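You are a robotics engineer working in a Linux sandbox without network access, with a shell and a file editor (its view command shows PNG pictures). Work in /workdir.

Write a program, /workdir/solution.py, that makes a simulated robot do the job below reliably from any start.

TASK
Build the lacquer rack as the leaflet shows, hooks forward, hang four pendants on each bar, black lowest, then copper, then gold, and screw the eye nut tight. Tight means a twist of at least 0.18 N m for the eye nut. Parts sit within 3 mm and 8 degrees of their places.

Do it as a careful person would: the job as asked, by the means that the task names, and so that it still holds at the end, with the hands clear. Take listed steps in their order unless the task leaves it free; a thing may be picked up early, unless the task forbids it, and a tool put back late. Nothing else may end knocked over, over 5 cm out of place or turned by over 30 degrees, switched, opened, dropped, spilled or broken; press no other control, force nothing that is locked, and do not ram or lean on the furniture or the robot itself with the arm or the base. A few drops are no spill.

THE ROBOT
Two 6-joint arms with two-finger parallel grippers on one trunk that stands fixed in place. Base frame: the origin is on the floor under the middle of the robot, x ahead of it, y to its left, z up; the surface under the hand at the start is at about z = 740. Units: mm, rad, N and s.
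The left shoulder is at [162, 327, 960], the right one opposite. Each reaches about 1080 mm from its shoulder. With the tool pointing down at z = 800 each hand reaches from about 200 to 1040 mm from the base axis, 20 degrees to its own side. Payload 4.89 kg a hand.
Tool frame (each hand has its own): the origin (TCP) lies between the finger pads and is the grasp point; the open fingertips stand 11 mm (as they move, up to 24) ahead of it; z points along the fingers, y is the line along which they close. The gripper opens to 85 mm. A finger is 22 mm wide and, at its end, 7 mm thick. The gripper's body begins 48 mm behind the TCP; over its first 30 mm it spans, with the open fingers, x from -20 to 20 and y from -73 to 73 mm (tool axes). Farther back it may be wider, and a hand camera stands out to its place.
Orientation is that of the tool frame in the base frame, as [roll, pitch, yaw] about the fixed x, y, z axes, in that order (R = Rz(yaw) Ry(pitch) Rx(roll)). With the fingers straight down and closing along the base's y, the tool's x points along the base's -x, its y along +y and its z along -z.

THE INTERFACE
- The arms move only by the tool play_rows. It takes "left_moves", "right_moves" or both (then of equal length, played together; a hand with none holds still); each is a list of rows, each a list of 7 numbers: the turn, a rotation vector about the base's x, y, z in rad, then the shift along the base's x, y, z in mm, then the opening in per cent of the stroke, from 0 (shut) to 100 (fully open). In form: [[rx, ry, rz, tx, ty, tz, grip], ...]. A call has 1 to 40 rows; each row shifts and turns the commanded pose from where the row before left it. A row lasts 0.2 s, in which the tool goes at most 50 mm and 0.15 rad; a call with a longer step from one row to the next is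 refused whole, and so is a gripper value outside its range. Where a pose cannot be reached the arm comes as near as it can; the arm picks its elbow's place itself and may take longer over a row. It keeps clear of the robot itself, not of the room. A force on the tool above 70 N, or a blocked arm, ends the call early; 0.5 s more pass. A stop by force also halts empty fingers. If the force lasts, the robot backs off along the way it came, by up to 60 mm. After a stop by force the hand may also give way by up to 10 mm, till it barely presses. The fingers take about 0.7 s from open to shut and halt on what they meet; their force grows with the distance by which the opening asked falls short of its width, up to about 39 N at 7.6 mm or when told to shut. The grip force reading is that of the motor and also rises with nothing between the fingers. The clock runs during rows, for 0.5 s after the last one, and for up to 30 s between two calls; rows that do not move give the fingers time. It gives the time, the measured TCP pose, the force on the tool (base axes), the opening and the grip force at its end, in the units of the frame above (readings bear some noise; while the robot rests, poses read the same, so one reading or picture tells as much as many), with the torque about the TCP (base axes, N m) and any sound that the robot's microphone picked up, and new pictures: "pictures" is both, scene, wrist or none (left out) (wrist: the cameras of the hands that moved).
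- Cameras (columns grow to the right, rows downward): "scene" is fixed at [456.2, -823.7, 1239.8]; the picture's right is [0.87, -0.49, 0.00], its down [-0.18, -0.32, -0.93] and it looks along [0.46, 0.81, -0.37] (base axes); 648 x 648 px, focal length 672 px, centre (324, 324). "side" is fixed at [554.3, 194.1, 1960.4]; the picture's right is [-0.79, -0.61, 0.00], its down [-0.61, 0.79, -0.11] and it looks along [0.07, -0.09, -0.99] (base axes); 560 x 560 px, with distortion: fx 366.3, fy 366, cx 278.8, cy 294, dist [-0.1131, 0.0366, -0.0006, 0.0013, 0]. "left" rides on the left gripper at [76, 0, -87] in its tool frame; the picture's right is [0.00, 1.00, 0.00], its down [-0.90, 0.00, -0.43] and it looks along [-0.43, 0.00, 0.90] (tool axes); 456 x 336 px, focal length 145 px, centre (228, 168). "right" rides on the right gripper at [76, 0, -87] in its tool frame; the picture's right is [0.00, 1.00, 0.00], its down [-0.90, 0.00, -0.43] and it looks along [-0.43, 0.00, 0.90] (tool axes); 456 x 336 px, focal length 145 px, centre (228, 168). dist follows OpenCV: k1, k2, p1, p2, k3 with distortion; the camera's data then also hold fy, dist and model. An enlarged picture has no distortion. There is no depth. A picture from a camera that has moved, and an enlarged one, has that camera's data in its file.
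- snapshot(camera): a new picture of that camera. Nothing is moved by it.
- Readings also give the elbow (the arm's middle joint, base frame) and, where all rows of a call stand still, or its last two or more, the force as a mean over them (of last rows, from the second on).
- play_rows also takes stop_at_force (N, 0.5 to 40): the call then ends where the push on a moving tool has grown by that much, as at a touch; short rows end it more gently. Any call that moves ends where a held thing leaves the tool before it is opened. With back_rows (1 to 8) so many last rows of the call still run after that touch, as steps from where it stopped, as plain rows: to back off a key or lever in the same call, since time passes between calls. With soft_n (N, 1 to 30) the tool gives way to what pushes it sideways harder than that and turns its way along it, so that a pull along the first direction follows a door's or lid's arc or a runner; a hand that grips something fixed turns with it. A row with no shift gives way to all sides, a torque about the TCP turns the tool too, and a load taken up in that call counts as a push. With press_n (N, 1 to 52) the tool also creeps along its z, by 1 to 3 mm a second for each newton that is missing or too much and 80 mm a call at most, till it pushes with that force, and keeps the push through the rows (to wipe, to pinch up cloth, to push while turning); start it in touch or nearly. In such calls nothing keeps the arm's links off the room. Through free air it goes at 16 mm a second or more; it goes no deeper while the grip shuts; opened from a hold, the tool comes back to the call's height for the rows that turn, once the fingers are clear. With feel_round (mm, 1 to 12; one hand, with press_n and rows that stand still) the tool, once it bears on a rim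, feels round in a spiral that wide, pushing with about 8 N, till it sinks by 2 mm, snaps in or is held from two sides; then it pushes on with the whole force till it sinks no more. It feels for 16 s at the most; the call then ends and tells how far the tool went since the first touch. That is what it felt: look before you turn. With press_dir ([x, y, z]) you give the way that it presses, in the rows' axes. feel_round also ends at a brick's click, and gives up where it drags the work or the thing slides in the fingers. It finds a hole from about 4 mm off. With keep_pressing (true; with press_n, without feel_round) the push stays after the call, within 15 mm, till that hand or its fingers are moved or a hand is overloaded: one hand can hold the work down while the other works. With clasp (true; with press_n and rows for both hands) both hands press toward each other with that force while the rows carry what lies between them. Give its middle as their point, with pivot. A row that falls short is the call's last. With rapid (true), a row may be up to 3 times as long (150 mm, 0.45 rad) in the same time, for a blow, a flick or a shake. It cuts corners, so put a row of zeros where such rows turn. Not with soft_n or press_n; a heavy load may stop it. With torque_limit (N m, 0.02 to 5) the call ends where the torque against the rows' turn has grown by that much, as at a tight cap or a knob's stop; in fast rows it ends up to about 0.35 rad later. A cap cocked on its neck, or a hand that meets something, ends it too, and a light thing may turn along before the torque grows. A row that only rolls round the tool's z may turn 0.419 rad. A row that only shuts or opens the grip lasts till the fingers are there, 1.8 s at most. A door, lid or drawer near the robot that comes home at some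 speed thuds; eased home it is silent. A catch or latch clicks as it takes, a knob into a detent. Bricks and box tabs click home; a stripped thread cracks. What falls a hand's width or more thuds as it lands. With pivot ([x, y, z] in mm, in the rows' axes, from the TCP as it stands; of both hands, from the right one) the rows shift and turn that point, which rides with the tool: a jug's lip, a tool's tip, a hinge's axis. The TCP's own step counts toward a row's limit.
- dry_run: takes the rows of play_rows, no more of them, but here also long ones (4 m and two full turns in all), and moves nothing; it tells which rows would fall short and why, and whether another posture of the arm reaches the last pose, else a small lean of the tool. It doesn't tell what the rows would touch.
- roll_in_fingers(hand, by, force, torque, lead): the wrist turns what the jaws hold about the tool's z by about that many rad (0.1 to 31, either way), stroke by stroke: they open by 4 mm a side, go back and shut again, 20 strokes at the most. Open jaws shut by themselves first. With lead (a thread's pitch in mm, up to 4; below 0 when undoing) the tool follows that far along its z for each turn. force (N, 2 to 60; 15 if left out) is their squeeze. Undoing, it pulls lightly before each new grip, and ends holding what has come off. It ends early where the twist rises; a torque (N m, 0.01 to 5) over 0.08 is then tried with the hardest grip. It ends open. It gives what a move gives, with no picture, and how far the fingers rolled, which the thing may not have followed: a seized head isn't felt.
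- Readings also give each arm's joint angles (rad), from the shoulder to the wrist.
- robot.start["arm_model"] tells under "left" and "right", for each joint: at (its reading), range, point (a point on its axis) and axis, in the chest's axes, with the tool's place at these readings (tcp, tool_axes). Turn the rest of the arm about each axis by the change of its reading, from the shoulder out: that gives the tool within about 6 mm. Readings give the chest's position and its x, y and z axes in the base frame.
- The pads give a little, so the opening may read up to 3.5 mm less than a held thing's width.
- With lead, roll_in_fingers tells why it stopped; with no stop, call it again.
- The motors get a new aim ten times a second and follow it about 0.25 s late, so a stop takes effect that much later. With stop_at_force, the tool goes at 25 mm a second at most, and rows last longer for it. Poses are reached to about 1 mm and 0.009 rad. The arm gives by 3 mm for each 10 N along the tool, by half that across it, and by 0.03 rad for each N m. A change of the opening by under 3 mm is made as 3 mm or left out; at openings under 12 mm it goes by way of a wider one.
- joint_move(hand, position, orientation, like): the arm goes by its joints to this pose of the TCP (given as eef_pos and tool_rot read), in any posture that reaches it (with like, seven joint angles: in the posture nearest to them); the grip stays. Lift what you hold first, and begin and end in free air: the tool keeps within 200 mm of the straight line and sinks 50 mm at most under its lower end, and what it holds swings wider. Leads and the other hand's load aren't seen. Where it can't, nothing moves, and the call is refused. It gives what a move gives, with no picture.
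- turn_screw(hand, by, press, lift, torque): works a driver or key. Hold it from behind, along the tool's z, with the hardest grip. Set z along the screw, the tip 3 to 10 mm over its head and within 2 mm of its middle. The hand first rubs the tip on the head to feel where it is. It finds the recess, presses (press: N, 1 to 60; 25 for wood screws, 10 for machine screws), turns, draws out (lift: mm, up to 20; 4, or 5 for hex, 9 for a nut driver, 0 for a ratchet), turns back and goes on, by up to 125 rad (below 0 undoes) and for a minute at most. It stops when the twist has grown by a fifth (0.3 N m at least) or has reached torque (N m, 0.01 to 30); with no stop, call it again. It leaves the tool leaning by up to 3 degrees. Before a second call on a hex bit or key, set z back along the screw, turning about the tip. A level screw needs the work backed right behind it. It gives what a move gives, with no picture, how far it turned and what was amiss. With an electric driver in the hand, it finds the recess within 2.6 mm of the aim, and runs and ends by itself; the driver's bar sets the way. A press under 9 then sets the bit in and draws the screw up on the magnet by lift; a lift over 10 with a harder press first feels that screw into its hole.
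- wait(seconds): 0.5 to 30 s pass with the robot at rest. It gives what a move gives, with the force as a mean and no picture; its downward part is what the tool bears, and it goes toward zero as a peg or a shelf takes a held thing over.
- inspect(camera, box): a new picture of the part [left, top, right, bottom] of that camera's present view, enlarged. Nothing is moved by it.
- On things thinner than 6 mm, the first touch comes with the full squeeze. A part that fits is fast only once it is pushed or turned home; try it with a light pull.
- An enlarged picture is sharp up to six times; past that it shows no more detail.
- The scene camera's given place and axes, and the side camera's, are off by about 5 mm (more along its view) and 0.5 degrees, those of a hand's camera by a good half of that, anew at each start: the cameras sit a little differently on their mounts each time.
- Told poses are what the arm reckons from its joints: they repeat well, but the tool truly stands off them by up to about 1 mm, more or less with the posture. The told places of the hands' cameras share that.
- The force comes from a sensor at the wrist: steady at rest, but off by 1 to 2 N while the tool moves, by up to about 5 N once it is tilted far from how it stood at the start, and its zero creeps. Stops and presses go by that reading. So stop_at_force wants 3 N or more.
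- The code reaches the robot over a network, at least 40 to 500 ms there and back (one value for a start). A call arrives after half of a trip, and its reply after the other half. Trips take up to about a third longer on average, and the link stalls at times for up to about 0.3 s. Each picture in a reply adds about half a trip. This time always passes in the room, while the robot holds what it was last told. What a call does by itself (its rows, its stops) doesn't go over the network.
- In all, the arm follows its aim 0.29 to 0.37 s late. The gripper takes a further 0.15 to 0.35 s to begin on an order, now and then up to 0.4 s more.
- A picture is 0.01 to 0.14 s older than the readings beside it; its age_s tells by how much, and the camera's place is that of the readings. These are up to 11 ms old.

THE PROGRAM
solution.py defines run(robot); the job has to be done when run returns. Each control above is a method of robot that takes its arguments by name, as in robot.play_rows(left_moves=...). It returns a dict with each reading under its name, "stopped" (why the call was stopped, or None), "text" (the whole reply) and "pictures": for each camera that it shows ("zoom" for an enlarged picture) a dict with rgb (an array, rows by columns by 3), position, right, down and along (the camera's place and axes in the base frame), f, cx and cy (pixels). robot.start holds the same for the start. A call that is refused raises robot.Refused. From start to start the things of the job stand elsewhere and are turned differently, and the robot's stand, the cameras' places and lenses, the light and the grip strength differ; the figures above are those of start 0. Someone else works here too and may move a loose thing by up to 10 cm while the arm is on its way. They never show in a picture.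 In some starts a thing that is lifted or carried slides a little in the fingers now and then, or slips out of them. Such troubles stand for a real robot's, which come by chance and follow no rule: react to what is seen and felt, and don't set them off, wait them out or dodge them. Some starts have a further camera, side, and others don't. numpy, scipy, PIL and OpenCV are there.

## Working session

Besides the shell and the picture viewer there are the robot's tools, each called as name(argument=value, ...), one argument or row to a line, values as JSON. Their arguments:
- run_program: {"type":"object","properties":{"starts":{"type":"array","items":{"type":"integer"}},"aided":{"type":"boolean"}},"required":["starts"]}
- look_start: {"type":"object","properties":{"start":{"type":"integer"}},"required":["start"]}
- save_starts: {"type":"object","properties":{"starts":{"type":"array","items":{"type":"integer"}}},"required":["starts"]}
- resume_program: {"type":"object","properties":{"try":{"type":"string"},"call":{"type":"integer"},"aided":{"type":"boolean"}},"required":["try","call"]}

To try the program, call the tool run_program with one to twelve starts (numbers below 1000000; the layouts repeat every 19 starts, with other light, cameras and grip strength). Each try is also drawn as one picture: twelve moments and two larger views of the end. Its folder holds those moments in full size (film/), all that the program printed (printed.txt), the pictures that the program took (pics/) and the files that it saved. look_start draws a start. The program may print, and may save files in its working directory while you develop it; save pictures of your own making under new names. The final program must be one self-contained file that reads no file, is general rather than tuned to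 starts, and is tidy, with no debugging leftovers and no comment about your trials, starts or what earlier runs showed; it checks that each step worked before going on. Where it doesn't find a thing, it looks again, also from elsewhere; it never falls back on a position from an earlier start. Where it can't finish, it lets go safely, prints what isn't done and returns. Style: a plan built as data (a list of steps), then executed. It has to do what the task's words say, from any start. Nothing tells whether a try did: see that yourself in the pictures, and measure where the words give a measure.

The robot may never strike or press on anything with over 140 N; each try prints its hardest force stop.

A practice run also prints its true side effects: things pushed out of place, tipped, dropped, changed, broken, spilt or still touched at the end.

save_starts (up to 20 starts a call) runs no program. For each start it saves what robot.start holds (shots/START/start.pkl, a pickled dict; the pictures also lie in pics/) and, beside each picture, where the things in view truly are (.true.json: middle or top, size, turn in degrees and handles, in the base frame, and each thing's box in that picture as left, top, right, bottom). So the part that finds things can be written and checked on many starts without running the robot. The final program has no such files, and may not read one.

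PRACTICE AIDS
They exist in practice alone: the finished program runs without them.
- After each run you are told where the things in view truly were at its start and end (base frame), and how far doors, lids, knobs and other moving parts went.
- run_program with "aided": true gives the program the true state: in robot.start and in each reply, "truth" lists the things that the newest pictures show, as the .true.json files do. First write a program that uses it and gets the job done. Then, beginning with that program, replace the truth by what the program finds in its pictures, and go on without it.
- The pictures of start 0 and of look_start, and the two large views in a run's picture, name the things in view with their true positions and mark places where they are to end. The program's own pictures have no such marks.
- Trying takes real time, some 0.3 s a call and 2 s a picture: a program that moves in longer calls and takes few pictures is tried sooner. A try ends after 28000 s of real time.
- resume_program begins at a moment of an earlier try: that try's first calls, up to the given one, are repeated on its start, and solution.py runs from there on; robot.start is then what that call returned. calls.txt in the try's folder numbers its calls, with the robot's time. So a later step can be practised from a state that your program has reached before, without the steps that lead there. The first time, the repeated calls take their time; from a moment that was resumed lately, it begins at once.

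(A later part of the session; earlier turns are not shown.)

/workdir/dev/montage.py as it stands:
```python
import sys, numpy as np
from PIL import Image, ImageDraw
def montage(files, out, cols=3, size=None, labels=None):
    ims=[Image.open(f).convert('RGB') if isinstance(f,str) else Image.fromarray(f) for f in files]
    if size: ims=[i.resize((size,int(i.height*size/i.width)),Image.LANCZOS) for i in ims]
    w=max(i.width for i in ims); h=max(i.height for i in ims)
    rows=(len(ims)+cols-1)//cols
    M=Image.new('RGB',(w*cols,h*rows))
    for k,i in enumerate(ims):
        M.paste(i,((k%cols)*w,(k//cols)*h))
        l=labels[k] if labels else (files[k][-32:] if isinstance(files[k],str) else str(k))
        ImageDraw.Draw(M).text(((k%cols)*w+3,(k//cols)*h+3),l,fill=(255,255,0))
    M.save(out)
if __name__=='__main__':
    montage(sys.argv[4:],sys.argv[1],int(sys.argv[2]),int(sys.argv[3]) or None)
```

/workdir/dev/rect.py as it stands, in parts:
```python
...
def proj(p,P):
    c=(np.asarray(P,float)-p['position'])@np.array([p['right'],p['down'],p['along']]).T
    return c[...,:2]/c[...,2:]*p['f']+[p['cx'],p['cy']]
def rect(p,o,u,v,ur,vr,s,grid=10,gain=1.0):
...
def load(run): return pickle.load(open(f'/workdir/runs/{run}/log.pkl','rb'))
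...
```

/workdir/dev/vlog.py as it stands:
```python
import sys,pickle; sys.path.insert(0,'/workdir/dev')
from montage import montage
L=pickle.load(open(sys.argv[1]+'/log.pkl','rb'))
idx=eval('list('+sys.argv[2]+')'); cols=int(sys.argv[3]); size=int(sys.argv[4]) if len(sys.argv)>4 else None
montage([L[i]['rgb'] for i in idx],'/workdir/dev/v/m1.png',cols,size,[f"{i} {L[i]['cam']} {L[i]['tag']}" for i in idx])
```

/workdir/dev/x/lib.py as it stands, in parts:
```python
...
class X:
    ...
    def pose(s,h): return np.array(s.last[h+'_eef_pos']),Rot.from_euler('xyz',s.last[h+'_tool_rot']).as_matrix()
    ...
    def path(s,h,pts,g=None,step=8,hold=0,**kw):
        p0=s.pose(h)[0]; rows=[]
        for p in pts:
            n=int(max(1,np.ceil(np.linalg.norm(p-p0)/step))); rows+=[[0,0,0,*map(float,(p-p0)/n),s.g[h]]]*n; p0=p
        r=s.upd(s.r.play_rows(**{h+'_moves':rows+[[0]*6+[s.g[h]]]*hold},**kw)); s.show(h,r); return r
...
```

View /workdir/start0/pics/000_scene.png

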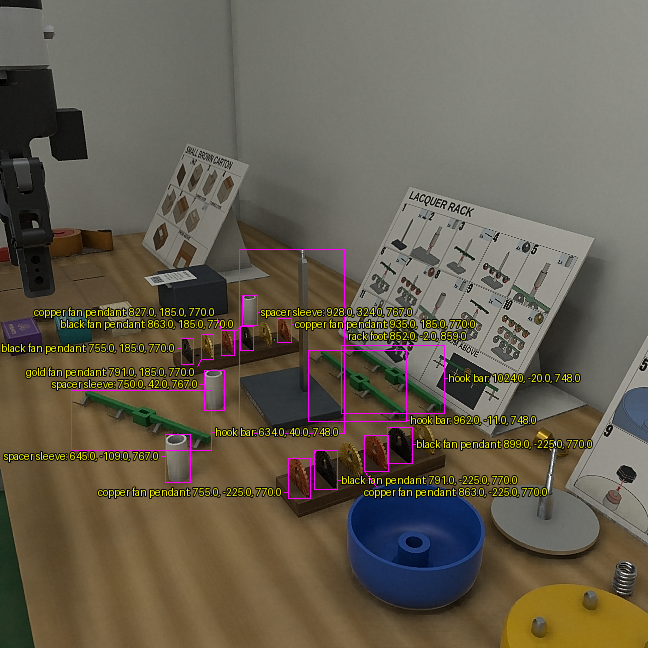

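```bash
cd /workdir; python3 dev/vlog.py runs/008_start5 "range(13,19)" 3 0; ls runs/008_start5; cat runs/008_start5/calls.txt | tail -20; python3 -c "
import json
for s in (0,5):
    t=json.load(open(f'shots/{s}/pics/'+sorted(x for x in __import__('os').listdir(f'shots/{s}/pics') if 'side.true' in x)[0]))
    print([(x['name'],x['centre'],x['yaw']) for x in t['things']])
"
```

```text
calls.txt
film
film.png
log.pkl
pics
printed.txt
solution.py
134 251.3 s play_rows
135 252.9 s play_rows
136 255.5 s play_rows
137 257.3 s play_rows
138 259.9 s play_rows
139 260.5 s inspect
140 262.5 s play_rows
141 264.1 s play_rows
142 264.6 s inspect
143 268.1 s play_rows
144 268.5 s inspect
145 270.6 s play_rows
146 273.0 s play_rows
147 273.5 s inspect
148 275.9 s play_rows
149 276.6 s inspect
150 279.8 s play_rows
151 280.3 s inspect
152 282.6 s play_rows
153 283.1 s inspect
[('rack foot', [852.0, -2.0, 859.0], -95.0), ('spacer sleeve', [750.0, 42.0, 767.0], -110.0), ('hook bar', [634.0, 40.0, 748.0], -61.0), ('black fan pendant', [755.0, 185.0, 770.0], -90.0), ('black fan pendant', [791.0, -225.0, 770.0], -90.0), ('black fan pendant', [863.0, 185.0, 770.0], -90.0), ('black fan pendant', [899.0, -225.0, 770.0], -90.0), ('spacer sleeve', [928.0, 324.0, 767.0], -149.0), ('hook bar', [962.0, -11.0, 748.0], -90.0), ('copper fan pendant', [755.0, -225.0, 770.0], -90.0), ('copper fan pendant', [827.0, 185.0, 770.0], -90.0), ('copper fan pendant', [863.0, -225.0, 770.0], -90.0), ('copper fan pendant', [935.0, 185.0, 770.0], -90.0), ('spacer sleeve', [645.0, -109.0, 767.0], -8.0), ('hook bar', [1024.0, -20.0, 748.0], -90.0), ('gold fan pendant', [791.0, 185.0, 770.0], -90.0)]
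[('rack foot', [755.0, 30.0, 859.0], -90.0), ('spacer sleeve', [760.0, 154.0, 767.0], -113.0), ('hook bar', [563.0, 74.0, 748.0], -54.0), ('black fan pendant', [655.0, 235.0, 770.0], -90.0), ('black fan pendant', [691.0, -175.0, 770.0], -90.0), ('black fan pendant', [763.0, 235.0, 770.0], -90.0), ('black fan pendant', [799.0, -175.0, 770.0], -90.0), ('spacer sleeve', [794.0, 331.0, 767.0], -136.0), ('hook bar', [861.0, 30.0, 748.0], -90.0), ('copper fan pendant', [655.0, -175.0, 770.0], -90.0), ('copper fan pendant', [727.0, 235.0, 770.0], -90.0), ('copper fan pendant', [763.0, -175.0, 770.0], -90.0), ('copper fan pendant', [835.0, 235.0, 770.0], -90.0), ('spacer sleeve', [699.0, -103.0, 767.0], 139.0), ('hook bar', [924.0, 30.0, 748.0], -90.0), ('gold fan pendant', [691.0, 235.0, 770.0], -90.0)]
```

View /workdir/dev/v/m1.png

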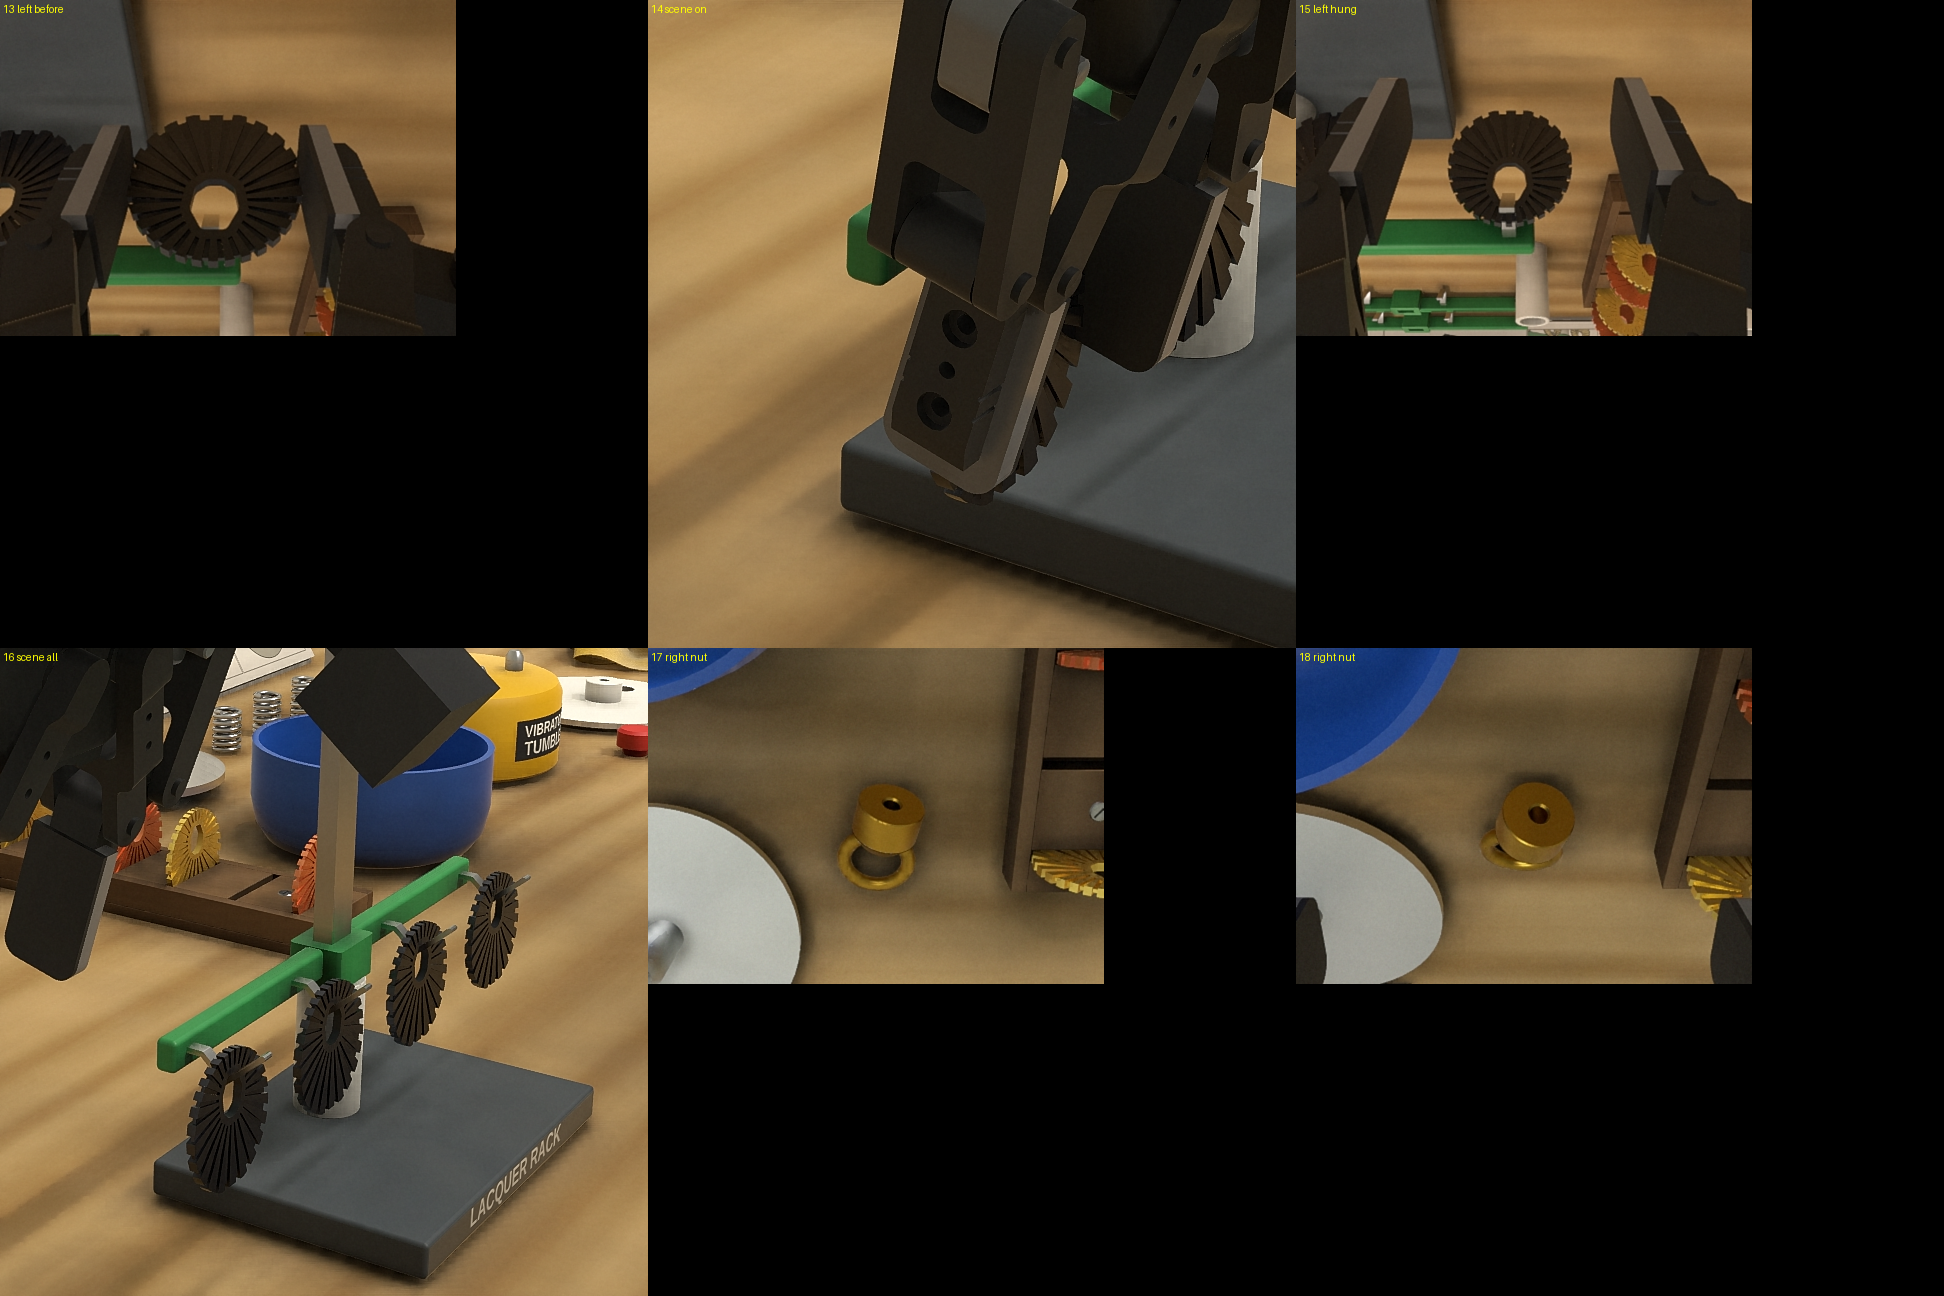

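```bash
cd /workdir
python3 - <<'E'
import pickle,numpy as np
np.set_printoptions(precision=4,suppress=True,linewidth=200)
s=pickle.load(open('shots/0/start.pkl','rb'))
print(s.keys())
for h in('left','right'):
    print(h,s['arm_model'][h])
print(s['chest position'] if 'chest position' in s else None)
P=[];
for i in range(57):
    s=pickle.load(open(f'shots/{i}/start.pkl','rb'))
    P.append(list(s['chest position'])+list(s['left_eef_pos'])+list(s['right_eef_pos'])+list(s['left_tool_rot'])+list(s['right_tool_rot']))
P=np.array(P); print(P.min(0)); print(P.max(0)); print(np.abs(P[:,9:]).min(0))
E
```

```text
dict_keys(['stopped', 'text', 'time', 'left_eef_pos', 'left_tool_rot', 'left_contact_force', 'left_ft_torque', 'left_finger_gap', 'left_gripper_force', 'left_joint angles', 'left_elbow', 'right_eef_pos', 'right_tool_rot', 'right_contact_force', 'right_ft_torque', 'right_finger_gap', 'right_gripper_force', 'right_joint angles', 'right_elbow', 'chest position', 'chest axes', 'pictures', 'arm_model'])
left {'at': [-0.83043, -0.2796, 0.0, 2.11185, 1.8312, 1.57324, -0.83165], 'range': [[-2.96706, 2.96706], [-1.65806, 1.95477], [0.0, 0.0], [0.03491, 2.86234], [-1.15192, 4.76475], [-2.96706, 2.96706], [-3.05433, 3.05433]], 'point': [[60.0, 420.0, 0.0], [161.9, 326.9, 0.0], [161.9, 326.9, 0.0], [-13.9, 328.7, 408.5], [241.5, 608.2, 307.1], [335.3, 522.6, 307.1], [402.5, 596.5, 207.0]], 'axis': [[0.0, 0.0, -1.0], [-0.7382, 0.6746, 0.0], [0.0, 0.0, 0.0], [-0.7382, 0.6746, 0.0], [0.7382, -0.6746, 0.0], [0.6746, 0.7382, -0.0012], [0.0026, -0.0008, 1.0]], 'slides': [False, False, False, False, False, False, False], 'tcp': [402.1, 596.6, 65.0], 'tool_axes': [[-1.0, 0.0013, 0.0026], [0.0013, 1.0, 0.0008], [-0.0026, 0.0008, -1.0]]}
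right {'at': [0.08709, -0.06912, 0.0, 1.81322, 1.74376, 1.57045, 0.08779], 'range': [[-2.96706, 2.96706], [-1.65806, 1.95477], [0.0, 0.0], [0.03491, 2.86234], [-1.15192, 4.76475], [-2.96706, 2.96706], [-3.05433, 3.05433]], 'point': [[60.0, -420.0, 0.0], [48.0, -282.5, 0.0], [48.0, -282.5, 0.0], [30.2, -415.6, 424.0], [414.8, -382.0, 356.4], [403.8, -255.5, 356.4], [503.4, -246.7, 256.4]], 'axis': [[0.0, 0.0, 1.0], [-0.087, 0.9962, 0.0], [0.0, 0.0, 0.0], [-0.087, 0.9962, 0.0], [0.087, -0.9962, 0.0], [-0.9962, -0.087, 0.0004], [-0.0004, 0.0003, -1.0]], 'slides': [False, False, False, False, False, False, False], 'tcp': [503.3, -246.7, 114.3], 'tool_axes': [[-1.0, 0.0006, 0.0004], [0.0006, 1.0, 0.0003], [-0.0004, 0.0003, -1.0]]}
[-0.2, 0.1, 959.9]
[  -0.2     -0.2    959.7    402.1     61.1    992.8    490.9   -484.2    996.3     -3.142   -0.002   -3.142   -3.142   -0.002   -3.142]
[   0.2      0.3    960.3    716.4    596.6   1096.4    704.1   -126.3   1099.1      3.142    0.002    3.142    3.142    0.003    3.142]
[3.14  0.    3.138 3.138 0.    3.138]
```

```bash
cd /workdir; cat > dev/src/10_geometry.py <<'E'
# ---------------------------------------------------------------- geometry

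TABLE = 740.0
X, Y, Z = np.eye(3)
HANDS = ("left", "right")
SIDE = {"left": 1.0, "right": -1.0}


def vec(*values):
    return np.array(values, float)


def unit(v):
    return v / np.linalg.norm(v, axis=-1, keepdims=True)


def turn(axis, degrees):
    return Rotation.from_rotvec(np.radians(degrees) * unit(np.asarray(axis, float))).as_matrix()


def angle(a, b):
    """The angle between two directions, in degrees."""
    return float(np.degrees(np.arccos(np.clip(unit(a) @ unit(b), -1, 1))))


def heading(v):
    return float(np.degrees(np.arctan2(v[1], v[0])))


def wrap(degrees):
    return (degrees + 180) % 360 - 180


def tool(yaw=0.0, lean=0.0, roll=0.0):
    """Fingers down and leaning towards the heading `yaw`; with no roll the camera is underneath."""
    return turn(Z, yaw) @ turn(Y, -lean) @ np.diag([-1.0, 1.0, -1.0]) @ turn(Z, roll)


class Pose:
    """A rigid frame. `a @ b` chains two frames and `a @ points` maps points out of the frame."""

    def __init__(self, p=(0, 0, 0), R=None):
        self.p = np.array(p, float)
        self.R = np.eye(3) if R is None else np.array(R, float)

    def __matmul__(self, other):
        if isinstance(other, Pose):
            return Pose(self.p + self.R @ other.p, self.R @ other.R)
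        return np.asarray(other, float) @ self.R.T + self.p

    def __add__(self, shift):
        return Pose(self.p + shift, self.R)

    def inverse(self):
        return Pose(-self.R.T @ self.p, self.R.T)

    def nudged(self, step):
        """Shifted by step[:3] and turned by the rotation vector step[3:], both in outer axes."""
        return Pose(self.p + step[:3], Rotation.from_rotvec(step[3:]).as_matrix() @ self.R)

    def step_to(self, other):
        return np.r_[other.p - self.p, Rotation.from_matrix(other.R @ self.R.T).as_rotvec()]


def flat(x, y, yaw=0.0, z=TABLE):
    return Pose((x, y, z), turn(Z, yaw))


# ---------------------------------------------------------------- the arms

UPPER_ARM, FOREARM, WRIST_SIDE, WRIST_STEP, HAND_LENGTH = 425.0, 392.0, 134.0, 100.0, 242.1
JOINT_LOW = vec(-2.85, -1.55, 0.22, -1.05, 0.35, -2.95)
JOINT_HIGH = vec(2.85, 1.85, 2.75, 4.65, 2.79, 2.95)


def arm_posture(hand, pose):
    """Joint angles and the places of elbow and wrist joints for a tool pose, or None out of reach."""
    mirror = vec(1, -SIDE[hand], 1)
    base = vec(60, -420, 960)
    along, across = pose.R[:, 2] * mirror, pose.R[:, 0] * mirror
    wrist = pose.p * mirror - HAND_LENGTH * along - base
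    radius = math.hypot(wrist[0], wrist[1])
    if radius < 2 * WRIST_SIDE:
        return None
    q1 = math.atan2(wrist[1], wrist[0]) - math.asin(WRIST_SIDE / radius)
    out, side = vec(math.cos(q1), math.sin(q1), 0), vec(-math.sin(q1), math.cos(q1), 0)
    q5 = math.acos(min(1, max(-1, along @ side)))
    pitch = math.atan2(-along @ out, -along[2])
    step = math.cos(pitch) * out - math.sin(pitch) * Z
    knee = wrist - WRIST_STEP * step
    far, high = knee @ out, knee[2]
    bend = (far ** 2 + high ** 2 - UPPER_ARM ** 2 - FOREARM ** 2) / (2 * UPPER_ARM * FOREARM)
    if abs(bend) > 1:
        return None
    q3 = math.acos(bend)
    q2 = math.atan2(far, high) - math.atan2(FOREARM * math.sin(q3), UPPER_ARM + FOREARM * bend)
    q6 = math.atan2(np.cross(step, along) @ across, -step @ across)
    joints = vec(q1, q2, q3, q2 + q3 - pitch, q5, q6)
    if (joints < JOINT_LOW).any() or (joints > JOINT_HIGH).any():
        return None
    elbow = UPPER_ARM * (math.sin(q2) * out + math.cos(q2) * Z)
    return joints, (np.array([elbow, knee - WRIST_SIDE * side, knee, wrist]) + base) * mirror


def fingertip(gap):
    """How far the fingertips stand ahead of the TCP at an opening."""
    return math.sqrt(57.1 ** 2 - (gap / 2 - 4.9) ** 2) - 32.3
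E
cat > dev/src/00_head.py <<'E'
"""Builds the lacquer rack."""
import math
from dataclasses import dataclass, field

import cv2
import numpy as np
from scipy import ndimage
from scipy.spatial import ConvexHull, cKDTree
from scipy.spatial.transform import Rotation

E
python3 - <<'E'
exec(open('dev/src/00_head.py').read()+open('dev/src/10_geometry.py').read())
import pickle
np.set_printoptions(precision=3,suppress=True,linewidth=200)
L=pickle.load(open('runs/008_start5/log.pkl','rb'))+pickle.load(open('runs/005_start5/log.pkl','rb'))
for l in L[::3]:
    for h in HANDS:
        s=l['state']; P=Pose(s[h+'_eef_pos'],Rotation.from_euler('xyz',s[h+'_tool_rot']).as_matrix())
        r=arm_posture(h,P); print(h,r and r[0]-np.delete(s[h+'_joint angles'],2), r and r[1][0]-s[h+'_elbow'])
for p,R in [((430,-330,1080),tool()),((620,-160,1080),tool()),((860,-170,1080),tool(15,20,0)),((860,-170,1080),tool(15,20,140)),((860,-170,1080),tool(15,20,-140)),((900,-430,1080),tool(0,20,-140)),((900,-430,1080),tool(0,20,140))]:
    P=Pose(p,R); r=arm_posture('right',P); print(p,r and r[0], P@[76,0,-87], R@[-.43,0,.9])
E
```

```text
left [ 0.001  0.    -0.     0.     0.     0.001] [-1.307  6.474 -0.156]
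right [ 0.001 -0.001 -0.001  0.     0.002 -0.   ] [ 1.052 -6.428  0.145]
left [ 0.001 -0.     0.    -0.     0.     0.001] [-1.437  6.443 -0.153]
right [-0.001  0.    -0.002 -0.002 -0.     0.001] [ 4.592 -5.542  0.057]
left [ 0.001  0.001 -0.001 -0.002 -0.     0.   ] [2.821 5.74  0.247]
right [-0.     0.     0.001 -0.001  0.001  0.001] [-1.009 -7.205 -0.006]
left [-0.001 -0.001  0.    -0.001  0.    -0.   ] [-0.87   6.962  0.033]
right [-0.    -0.    -0.     0.001 -0.002 -0.001] [ 3.258 -6.349 -0.444]
left [ 0.001  0.    -0.001 -0.001 -0.001  0.001] [1.635 6.514 0.391]
right [-0.     0.     0.     0.     0.001 -0.001] [-0.94  -6.663  0.008]
left [-0.     0.     0.002  0.002 -0.001  0.002] [ 2.533  6.314 -0.361]
right [-0.001  0.     0.     0.     0.001 -0.001] [-0.966 -6.645  0.005]
left [ 0.001 -0.    -0.001 -0.001  0.001  0.001] [-0.265  7.028 -0.007]
right [ 0.    -0.001  0.     0.001  0.     0.002] [ 0.651 -6.734 -0.143]
left [ 0.     0.001 -0.     0.001 -0.001 -0.   ] [-0.97   6.658 -0.061]
right [ 0.001  0.001 -0.001  0.     0.001  0.001] [ 2.647 -6.333 -0.455]
left [ 0.001 -0.    -0.    -0.001 -0.001  0.   ] [-1.48   6.536 -0.053]
right [-0.     0.    -0.001 -0.003  0.001  0.001] [ 4.7   -5.644  0.186]
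left [ 0.001 -0.    -0.    -0.001 -0.001  0.   ] [-1.48   6.536 -0.053]
right [ 0.001 -0.001 -0.001 -0.003 -0.    -0.   ] [-2.479 -7.062  0.533]
left [ 0.001 -0.    -0.    -0.001 -0.001  0.   ] [-1.476  6.536 -0.053]
right [ 0.001  0.001  0.001  0.001 -0.001 -0.001] [ 2.049 -7.249 -0.252]
left [ 0.001 -0.001 -0.    -0.001 -0.001 -0.   ] [-1.61   6.506 -0.051]
right [ 0.    -0.     0.     0.001 -0.001  0.002] [-0.609 -6.996 -0.342]
(430, -330, 1080) [-0.121 -0.319  1.996  1.677  1.571 -0.121] [ 354. -330. 1167.] [ 0.43  0.   -0.9 ]
(620, -160, 1080) [0.216 0.271 1.422 1.692 1.571 0.216] [ 544. -160. 1167.] [ 0.43  0.   -0.9 ]
(860, -170, 1080) [ 0.129  0.653  0.98   1.978  1.526 -0.125] [ 762.275 -196.185 1135.76 ] [ 0.688  0.184 -0.699]
(860, -170, 1080) [0.129 0.653 0.98  1.978 1.526 2.319] [ 871.459 -116.355 1181.665] [ 0.07  -0.267 -0.958]
(860, -170, 1080) [ 0.129  0.653  0.98   1.978  1.526 -2.568] [ 896.746 -210.729 1181.665] [-0.073  0.267 -0.958]
(900, -430, 1080) [-0.191  0.658  0.971  1.971  1.506 -2.623] [ 924.953 -478.852 1181.665] [-0.002  0.276 -0.958]
(900, -430, 1080) [-0.191  0.658  0.971  1.971  1.506  2.264] [ 924.953 -381.148 1181.665] [-0.002 -0.276 -0.958]
```

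```bash
cd /workdir; cat > dev/x/rec.py <<'E'


# ---- dev harness: records every call and reply
import pickle as _pickle, time as _time, traceback as _tb, zlib as _zlib
def _pack(r):
    r = dict(r)
    if r.get('pictures'):
        r['pictures'] = {k: dict(p, rgb=cv2.imencode('.png', p['rgb'])[1].tobytes()) for k, p in r['pictures'].items()}
    return r
class _Rec:
    def __init__(s, robot):
        s._r = robot; s.start = robot.start; s.Refused = robot.Refused
        s._f = open('rec.pkl', 'wb'); _pickle.dump(('start', {}, _pack(robot.start)), s._f); s.n = 0
    def __getattr__(s, name):
        def call(**kw):
            try:
                r = getattr(s._r, name)(**kw)
            except s.Refused as e:
                _pickle.dump((name, kw, str(e)), s._f); s._f.flush(); raise
            s.n += 1
            _pickle.dump((name, kw, _pack(r)), s._f); s._f.flush()
            return r
        return call
_run = run
def run(robot):
    t = _time.time(); r = _Rec(robot)
    try: _run(r)
    finally: print(f'[{r.n} calls, wall {_time.time()-t:.0f} s, cpu {_time.process_time():.0f} s, began {_time.strftime("%H:%M:%S", _time.gmtime(t))}]')
E
cat > dev/x/e4.py <<'E'
def run(robot):
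    last=dict(robot.start)
    def pose(h): return Pose(last[h+'_eef_pos'],Rotation.from_euler('xyz',last[h+'_tool_rot']).as_matrix())
    def both(x,y,z,yaw,lean,roll):
        st={h:pose(h).step_to(Pose((x,SIDE[h]*y,z),tool(-SIDE[h]*yaw,lean,-SIDE[h]*roll))) for h in HANDS}
        n=int(max(max(np.linalg.norm(s[:3])/48,np.linalg.norm(s[3:])/.145) for s in st.values()))+1
        r=robot.play_rows(**{h+'_moves':[[*map(float,st[h][3:]/n),*map(float,st[h][:3]/n),100]]*n+[[0]*6+[100]] for h in HANDS},pictures='wrist')
        last.update(r)
        if r['stopped']: print(r['stopped'])
    for i,p in enumerate([(420,400,1050,0,0,0),(500,160,1050,0,0,0),(720,160,1050,0,0,0),(680,430,1050,0,0,0),(880,430,1070,0,20,-140),(860,170,1070,15,20,-140)]):
        both(*p)
        for h in HANDS:
            robot.inspect(camera=h,box=[85,0,370,210])
            if i==0: robot.inspect(camera=h,box=[114,140,342,308])
E
cat dev/src/00_head.py dev/src/10_geometry.py dev/x/e4.py dev/x/rec.py > solution.py
```

```text
(no output)
```

run_program(
  starts=[0,1,2,3],
)

```text
start 0: the program ran to its end; ended at 24 s after 20 calls; force stops 0; side effects: none; picture: runs/009_start0/film.png
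truly, at the start (base frame, mm): rack foot middle [852.0, -2.0, 859.0], turned -95.0 degrees; spacer sleeve middle [750.0, 42.0, 767.0], turned -110.0 degrees; hook bar middle [634.0, 40.0, 748.0], turned -61.0 degrees; black fan pendant middle [755.0, 185.0, 770.0], turned -90.0 degrees; black fan pendant middle [791.0, -225.0, 770.0], turned -90.0 degrees; black fan pendant middle [863.0, 185.0, 770.0], turned -90.0 degrees; black fan pendant middle [899.0, -225.0, 770.0], turned -90.0 degrees; spacer sleeve middle [928.0, 324.0, 767.0], turned -149.0 degrees; hook bar middle [962.0, -11.0, 748.0], turned -90.0 degrees; copper fan pendant middle [755.0, -225.0, 770.0], turned -90.0 degrees; copper fan pendant middle [827.0, 185.0, 770.0], turned -90.0 degrees; copper fan pendant middle [863.0, -225.0, 770.0], turned -90.0 degrees; copper fan pendant middle [935.0, 185.0, 770.0], turned -90.0 degrees; spacer sleeve middle [645.0, -109.0, 767.0], turned -8.0 degrees; hook bar middle [1024.0, -20.0, 748.0], turned -90.0 degrees; gold fan pendant middle [791.0, 185.0, 770.0], turned -90.0 degrees
truly, at the end (base frame, mm): rack foot middle [852.0, -2.0, 859.0], turned -95.0 degrees; spacer sleeve middle [750.0, 42.0, 767.0], turned -110.0 degrees; hook bar middle [634.0, 40.0, 748.0], turned -61.0 degrees; black fan pendant middle [755.0, 185.0, 770.0], turned -90.0 degrees; black fan pendant middle [791.0, -225.0, 770.0], turned -90.0 degrees; black fan pendant middle [863.0, 185.0, 770.0], turned -90.0 degrees; black fan pendant middle [899.0, -225.0, 770.0], turned -90.0 degrees; spacer sleeve middle [928.0, 324.0, 767.0], turned -149.0 degrees; hook bar middle [962.0, -11.0, 748.0], turned -90.0 degrees; copper fan pendant middle [755.0, -225.0, 770.0], turned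 -90.0 degrees; copper fan pendant middle [827.0, 185.0, 770.0], turned -90.0 degrees; copper fan pendant middle [863.0, -225.0, 770.0], turned -90.0 degrees; copper fan pendant middle [935.0, 185.0, 770.0], turned -90.0 degrees; spacer sleeve middle [645.0, -109.0, 767.0], turned -8.0 degrees; hook bar middle [1024.0, -20.0, 748.0], turned -90.0 degrees; gold fan pendant middle [791.0, 185.0, 770.0], turned -90.0 degrees
[20 calls, wall 32 s, cpu 1 s, began 12:44:56]

start 1: the program ran to its end; ended at 19 s after 20 calls; force stops 0; side effects: none; picture: runs/009_start1/film.png
truly, at the start (base frame, mm): rack foot middle [802.0, -78.0, 859.0], turned -87.0 degrees; spacer sleeve middle [664.0, 66.0, 767.0], turned 180.0 degrees; hook bar middle [633.0, -156.0, 748.0], turned -99.0 degrees; black fan pendant middle [705.0, 85.0, 770.0], turned -90.0 degrees; black fan pendant middle [741.0, -325.0, 770.0], turned -90.0 degrees; black fan pendant middle [813.0, 85.0, 770.0], turned -90.0 degrees; black fan pendant middle [849.0, -325.0, 770.0], turned -90.0 degrees; spacer sleeve middle [685.0, 169.0, 767.0], turned 82.0 degrees; hook bar middle [903.0, -150.0, 748.0], turned -89.0 degrees; copper fan pendant middle [705.0, -325.0, 770.0], turned -90.0 degrees; copper fan pendant middle [777.0, 85.0, 770.0], turned -90.0 degrees; copper fan pendant middle [813.0, -325.0, 770.0], turned -90.0 degrees; copper fan pendant middle [885.0, 85.0, 770.0], turned -90.0 degrees; spacer sleeve middle [1002.0, -386.0, 767.0], turned -94.0 degrees; hook bar middle [974.0, -120.0, 748.0], turned -90.0 degrees; gold fan pendant middle [741.0, 85.0, 770.0], turned -90.0 degrees
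truly, at the end (base frame, mm): rack foot middle [802.0, -78.0, 859.0], turned -87.0 degrees; spacer sleeve middle [664.0, 66.0, 767.0], turned 180.0 degrees; hook bar middle [633.0, -156.0, 748.0], turned -99.0 degrees; black fan pendant middle [705.0, 85.0, 770.0], turned -90.0 degrees; black fan pendant middle [741.0, -325.0, 770.0], turned -90.0 degrees; black fan pendant middle [813.0, 85.0, 770.0], turned -90.0 degrees; black fan pendant middle [849.0, -325.0, 770.0], turned -90.0 degrees; spacer sleeve middle [685.0, 169.0, 767.0], turned 82.0 degrees; hook bar middle [903.0, -150.0, 748.0], turned -89.0 degrees; copper fan pendant middle [705.0, -325.0, 770.0], turned -90.0 degrees; copper fan pendant middle [777.0, 85.0, 770.0], turned -90.0 degrees; copper fan pendant middle [813.0, -325.0, 770.0], turned -90.0 degrees; copper fan pendant middle [885.0, 85.0, 770.0], turned -90.0 degrees; spacer sleeve middle [1002.0, -386.0, 767.0], turned -94.0 degrees; hook bar middle [974.0, -120.0, 748.0], turned -90.0 degrees; gold fan pendant middle [741.0, 85.0, 770.0], turned -90.0 degrees
[20 calls, wall 28 s, cpu 1 s, began 12:44:55]

start 2: the program ran to its end; ended at 23 s after 20 calls; force stops 0; side effects: none; picture: runs/009_start2/film.png
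truly, at the start (base frame, mm): rack foot middle [683.0, -139.0, 859.0], turned -60.0 degrees; spacer sleeve middle [896.0, 228.0, 767.0], turned -107.0 degrees; hook bar middle [523.0, 64.0, 748.0], turned -78.0 degrees; black fan pendant middle [605.0, 85.0, 770.0], turned -90.0 degrees; black fan pendant middle [641.0, -325.0, 770.0], turned -90.0 degrees; black fan pendant middle [713.0, 85.0, 770.0], turned -90.0 degrees; black fan pendant middle [749.0, -325.0, 770.0], turned -90.0 degrees; spacer sleeve middle [726.0, -5.0, 767.0], turned -18.0 degrees; hook bar middle [812.0, -136.0, 748.0], turned -89.0 degrees; copper fan pendant middle [605.0, -325.0, 770.0], turned -90.0 degrees; copper fan pendant middle [677.0, 85.0, 770.0], turned -90.0 degrees; copper fan pendant middle [713.0, -325.0, 770.0], turned -90.0 degrees; copper fan pendant middle [785.0, 85.0, 770.0], turned -90.0 degrees; spacer sleeve middle [529.0, -199.0, 767.0], turned -45.0 degrees; hook bar middle [874.0, -120.0, 748.0], turned -90.0 degrees; gold fan pendant middle [641.0, 85.0, 770.0], turned -90.0 degrees
truly, at the end (base frame, mm): rack foot middle [683.0, -139.0, 859.0], turned -60.0 degrees; spacer sleeve middle [896.0, 228.0, 767.0], turned -107.0 degrees; hook bar middle [523.0, 64.0, 748.0], turned -78.0 degrees; black fan pendant middle [605.0, 85.0, 770.0], turned -90.0 degrees; black fan pendant middle [641.0, -325.0, 770.0], turned -90.0 degrees; black fan pendant middle [713.0, 85.0, 770.0], turned -90.0 degrees; black fan pendant middle [749.0, -325.0, 770.0], turned -90.0 degrees; spacer sleeve middle [726.0, -5.0, 767.0], turned -18.0 degrees; hook bar middle [812.0, -136.0, 748.0], turned -89.0 degrees; copper fan pendant middle [605.0, -325.0, 770.0], turned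 -90.0 degrees; copper fan pendant middle [677.0, 85.0, 770.0], turned -90.0 degrees; copper fan pendant middle [713.0, -325.0, 770.0], turned -90.0 degrees; copper fan pendant middle [785.0, 85.0, 770.0], turned -90.0 degrees; spacer sleeve middle [529.0, -199.0, 767.0], turned -45.0 degrees; hook bar middle [874.0, -120.0, 748.0], turned -90.0 degrees; gold fan pendant middle [641.0, 85.0, 770.0], turned -90.0 degrees
[20 calls, wall 31 s, cpu 1 s, began 12:44:55]

start 3: the program ran to its end; ended at 18 s after 20 calls; force stops 0; side effects: none; picture: runs/009_start3/film.png
truly, at the start (base frame, mm): rack foot middle [766.0, -77.0, 859.0], turned 74.0 degrees; spacer sleeve middle [948.0, 92.0, 767.0], turned 44.0 degrees; hook bar middle [594.0, -20.0, 748.0], turned 100.0 degrees; black fan pendant middle [705.0, 85.0, 770.0], turned -90.0 degrees; black fan pendant middle [741.0, -325.0, 770.0], turned -90.0 degrees; black fan pendant middle [813.0, 85.0, 770.0], turned -90.0 degrees; black fan pendant middle [849.0, -325.0, 770.0], turned -90.0 degrees; spacer sleeve middle [853.0, 163.0, 767.0], turned 177.0 degrees; hook bar middle [900.0, -150.0, 748.0], turned -93.0 degrees; copper fan pendant middle [705.0, -325.0, 770.0], turned -90.0 degrees; copper fan pendant middle [777.0, 85.0, 770.0], turned -90.0 degrees; copper fan pendant middle [813.0, -325.0, 770.0], turned -90.0 degrees; copper fan pendant middle [885.0, 85.0, 770.0], turned -90.0 degrees; spacer sleeve middle [825.0, -198.0, 767.0], turned 90.0 degrees; hook bar middle [974.0, -120.0, 748.0], turned -90.0 degrees; gold fan pendant middle [741.0, 85.0, 770.0], turned -90.0 degrees
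truly, at the end (base frame, mm): rack foot middle [766.0, -77.0, 859.0], turned 74.0 degrees; spacer sleeve middle [948.0, 92.0, 767.0], turned 44.0 degrees; hook bar middle [594.0, -20.0, 748.0], turned 100.0 degrees; black fan pendant middle [705.0, 85.0, 770.0], turned -90.0 degrees; black fan pendant middle [741.0, -325.0, 770.0], turned -90.0 degrees; black fan pendant middle [813.0, 85.0, 770.0], turned -90.0 degrees; black fan pendant middle [849.0, -325.0, 770.0], turned -90.0 degrees; spacer sleeve middle [853.0, 163.0, 767.0], turned 177.0 degrees; hook bar middle [900.0, -150.0, 748.0], turned -93.0 degrees; copper fan pendant middle [705.0, -325.0, 770.0], turned -90.0 degrees; copper fan pendant middle [777.0, 85.0, 770.0], turned -90.0 degrees; copper fan pendant middle [813.0, -325.0, 770.0], turned -90.0 degrees; copper fan pendant middle [885.0, 85.0, 770.0], turned -90.0 degrees; spacer sleeve middle [825.0, -198.0, 767.0], turned 90.0 degrees; hook bar middle [974.0, -120.0, 748.0], turned -90.0 degrees; gold fan pendant middle [741.0, 85.0, 770.0], turned -90.0 degrees
[20 calls, wall 27 s, cpu 1 s, began 12:44:55]
```

```bash
cd /workdir
cat > dev/recs.py <<'E'
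import pickle,cv2,numpy as np,sys,glob
sys.path.insert(0,'/workdir/dev')
from montage import montage
def unpack(r):
    if isinstance(r,dict) and r.get('pictures'):
        r=dict(r,pictures={k:dict(p,rgb=cv2.imdecode(np.frombuffer(p['rgb'],'u1'),1)) for k,p in r['pictures'].items()})
    return r
def load(run,raw=False):
    f=open(f'/workdir/runs/{run}/rec.pkl','rb'); out=[]
    while True:
        try: n,kw,r=pickle.load(f)
        except (EOFError,pickle.UnpicklingError): return out
        out.append((n,kw,r if raw else unpack(r)))
def pics(run):
    st={}; out=[]
    for i,(n,kw,r) in enumerate(load(run)):
        if isinstance(r,str): continue
        st.update({k:v for k,v in r.items() if k!='pictures'})
        for k,p in (r.get('pictures') or {}).items(): out.append(dict(p,cam=kw.get('camera',k) if k=='zoom' else k,zoom=k=='zoom',state=dict(st),call=i))
    return out
def source(*nums):
    return ''.join(open(f).read() for f in sorted(glob.glob('/workdir/dev/src/*.py')) if not nums or int(f.split('/')[-1][:2])<=nums[0])
if __name__=='__main__':
    P=pics(sys.argv[1]); idx=eval('list('+sys.argv[2]+')',dict(P=P,Z=[i for i,p in enumerate(P) if p['zoom']]))
    montage([P[i]['rgb'] for i in idx],'/workdir/dev/v/m1.png',int(sys.argv[3]),int(sys.argv[4]) if len(sys.argv)>4 else None,[f"{i} c{P[i]['call']} {P[i]['cam']}" for i in idx])
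E
python3 dev/recs.py 009_start0 "Z" 4
```

```text
(no output)
```

View /workdir/dev/v/m1.png

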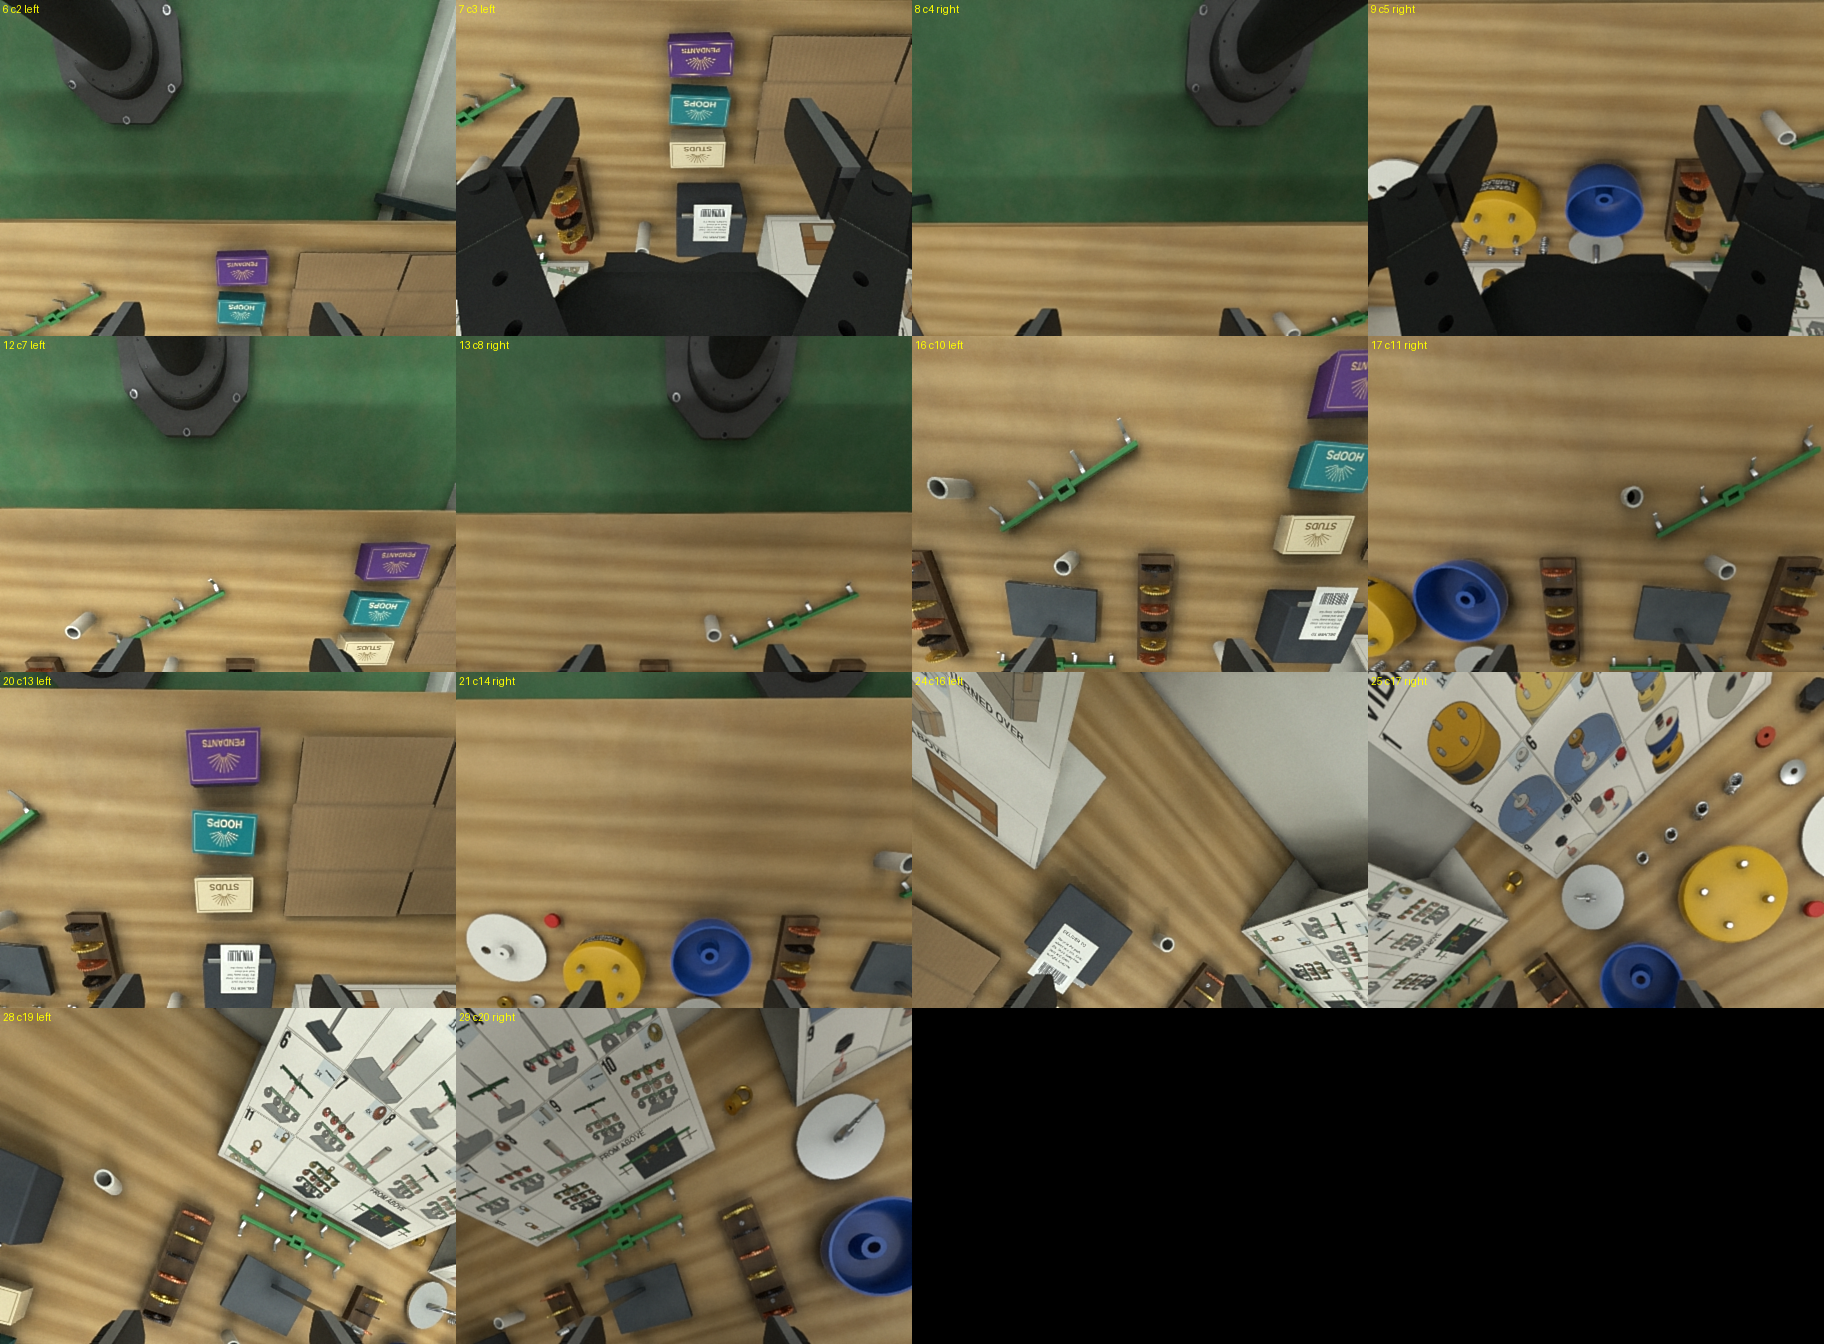

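```bash
cd /workdir; cat > /tmp/a.py <<'E'
import sys; sys.path.insert(0,'dev')
import recs,rect
exec(recs.source())
from montage import montage
L=rect.load('008_start5'); q=rect.qof(5,'right'); V=[rect.fix(L[i],q) for i in(17,18)]
def ring(r,z,n=24): a=np.arange(n)*2*np.pi/n; return np.c_[r*np.cos(a),r*np.sin(a),np.full(n,z)]
def pieces(r,h,r2,h2,R,w,c):
    P=[np.vstack([ring(r,0),ring(r,h),ring(r2,h2)])]
    a=np.arange(17)*2*np.pi/16; b=np.arange(8)*2*np.pi/8
    sec=lambda t: np.c_[w*np.sin(b),(R+w*np.cos(b))*np.cos(t),c+(R+w*np.cos(b))*np.sin(t)]
    return P+[np.vstack([sec(a[i]),sec(a[i+1])]) for i in range(16)]
def pose(x): return Pose(x[:3],turn(Z,x[3])@turn(Y,90+x[4])@turn(Z,x[5]))
K=4
def sil(v,x):
    im=np.zeros((336*K,456*K),'u1')
    for p in pieces(*x[6:]):
        uv=(rect.proj(v,pose(x)@p))*K-.5
        cv2.fillConvexPoly(im,cv2.convexHull((uv*16).astype('i4')),255,cv2.LINE_8,4)
    return cv2.resize(im,(456,336),interpolation=cv2.INTER_AREA)/255.
M=[]
for v in V:
    c=v['rgb'].astype(float)+4; m=np.log(c[...,0]/c[...,2]); M.append(np.clip((m-1.15)/.4,0,1))
from scipy.optimize import minimize
def cost(x): return sum((sil(v,x)*(1-2*m)).sum() for v,m in zip(V,M))
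x0=np.array([812,-258,758,-5,20,0,14,15,10,19,12,2.5,31.])
r=minimize(lambda y:cost(np.r_[y,x0[6:]]),x0[:6],method='Powell',options=dict(xtol=.01,maxfev=500)); x0[:6]=r.x; print(r.x,r.fun)
r=minimize(cost,x0,method='Powell',options=dict(xtol=.01,maxfev=1500)); print(r.x.round(2),r.fun); x=r.x
print('low',[(pose(x)@p)[:,2].min().round(1) for p in pieces(*x[6:])])
out=[]
for v,m in zip(V,M):
    s=cv2.resize(sil(v,x),None,fx=4,fy=4)>.5; im=cv2.resize(v['rgb'],None,fx=4,fy=4,interpolation=cv2.INTER_CUBIC); im0=im.copy()
    cv2.drawContours(im,cv2.findContours(s.astype('u1'),cv2.RETR_LIST,1)[0],-1,(0,0,255),1); out+=[im0[480:1020,700:1200],im[480:1020,700:1200]]
montage(out,'dev/v/m1.png',4)
E
time python3 /tmp/a.py
```

```text
[ 816.5183058  -254.36463788  755.8724774   -10.24215852   21.43682662
    2.72668301] -4365.6214198933685
[ 815.4  -253.33  755.97  -13.22   18.05    4.33   12.83    1.63    4.26
   19.38   13.3     1.88   28.18] -6020.03324963779
low [np.float64(743.3), np.float64(744.8), np.float64(743.2), np.float64(742.0), np.float64(741.3), np.float64(741.3), np.float64(741.3), np.float64(741.9), np.float64(743.0), np.float64(744.5), np.float64(746.2), np.float64(747.7), np.float64(748.9), np.float64(749.6), np.float64(749.1), np.float64(747.9), np.float64(746.4)]
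real	0m6.340s
user	0m7.658s
sys	0m0.612s
```

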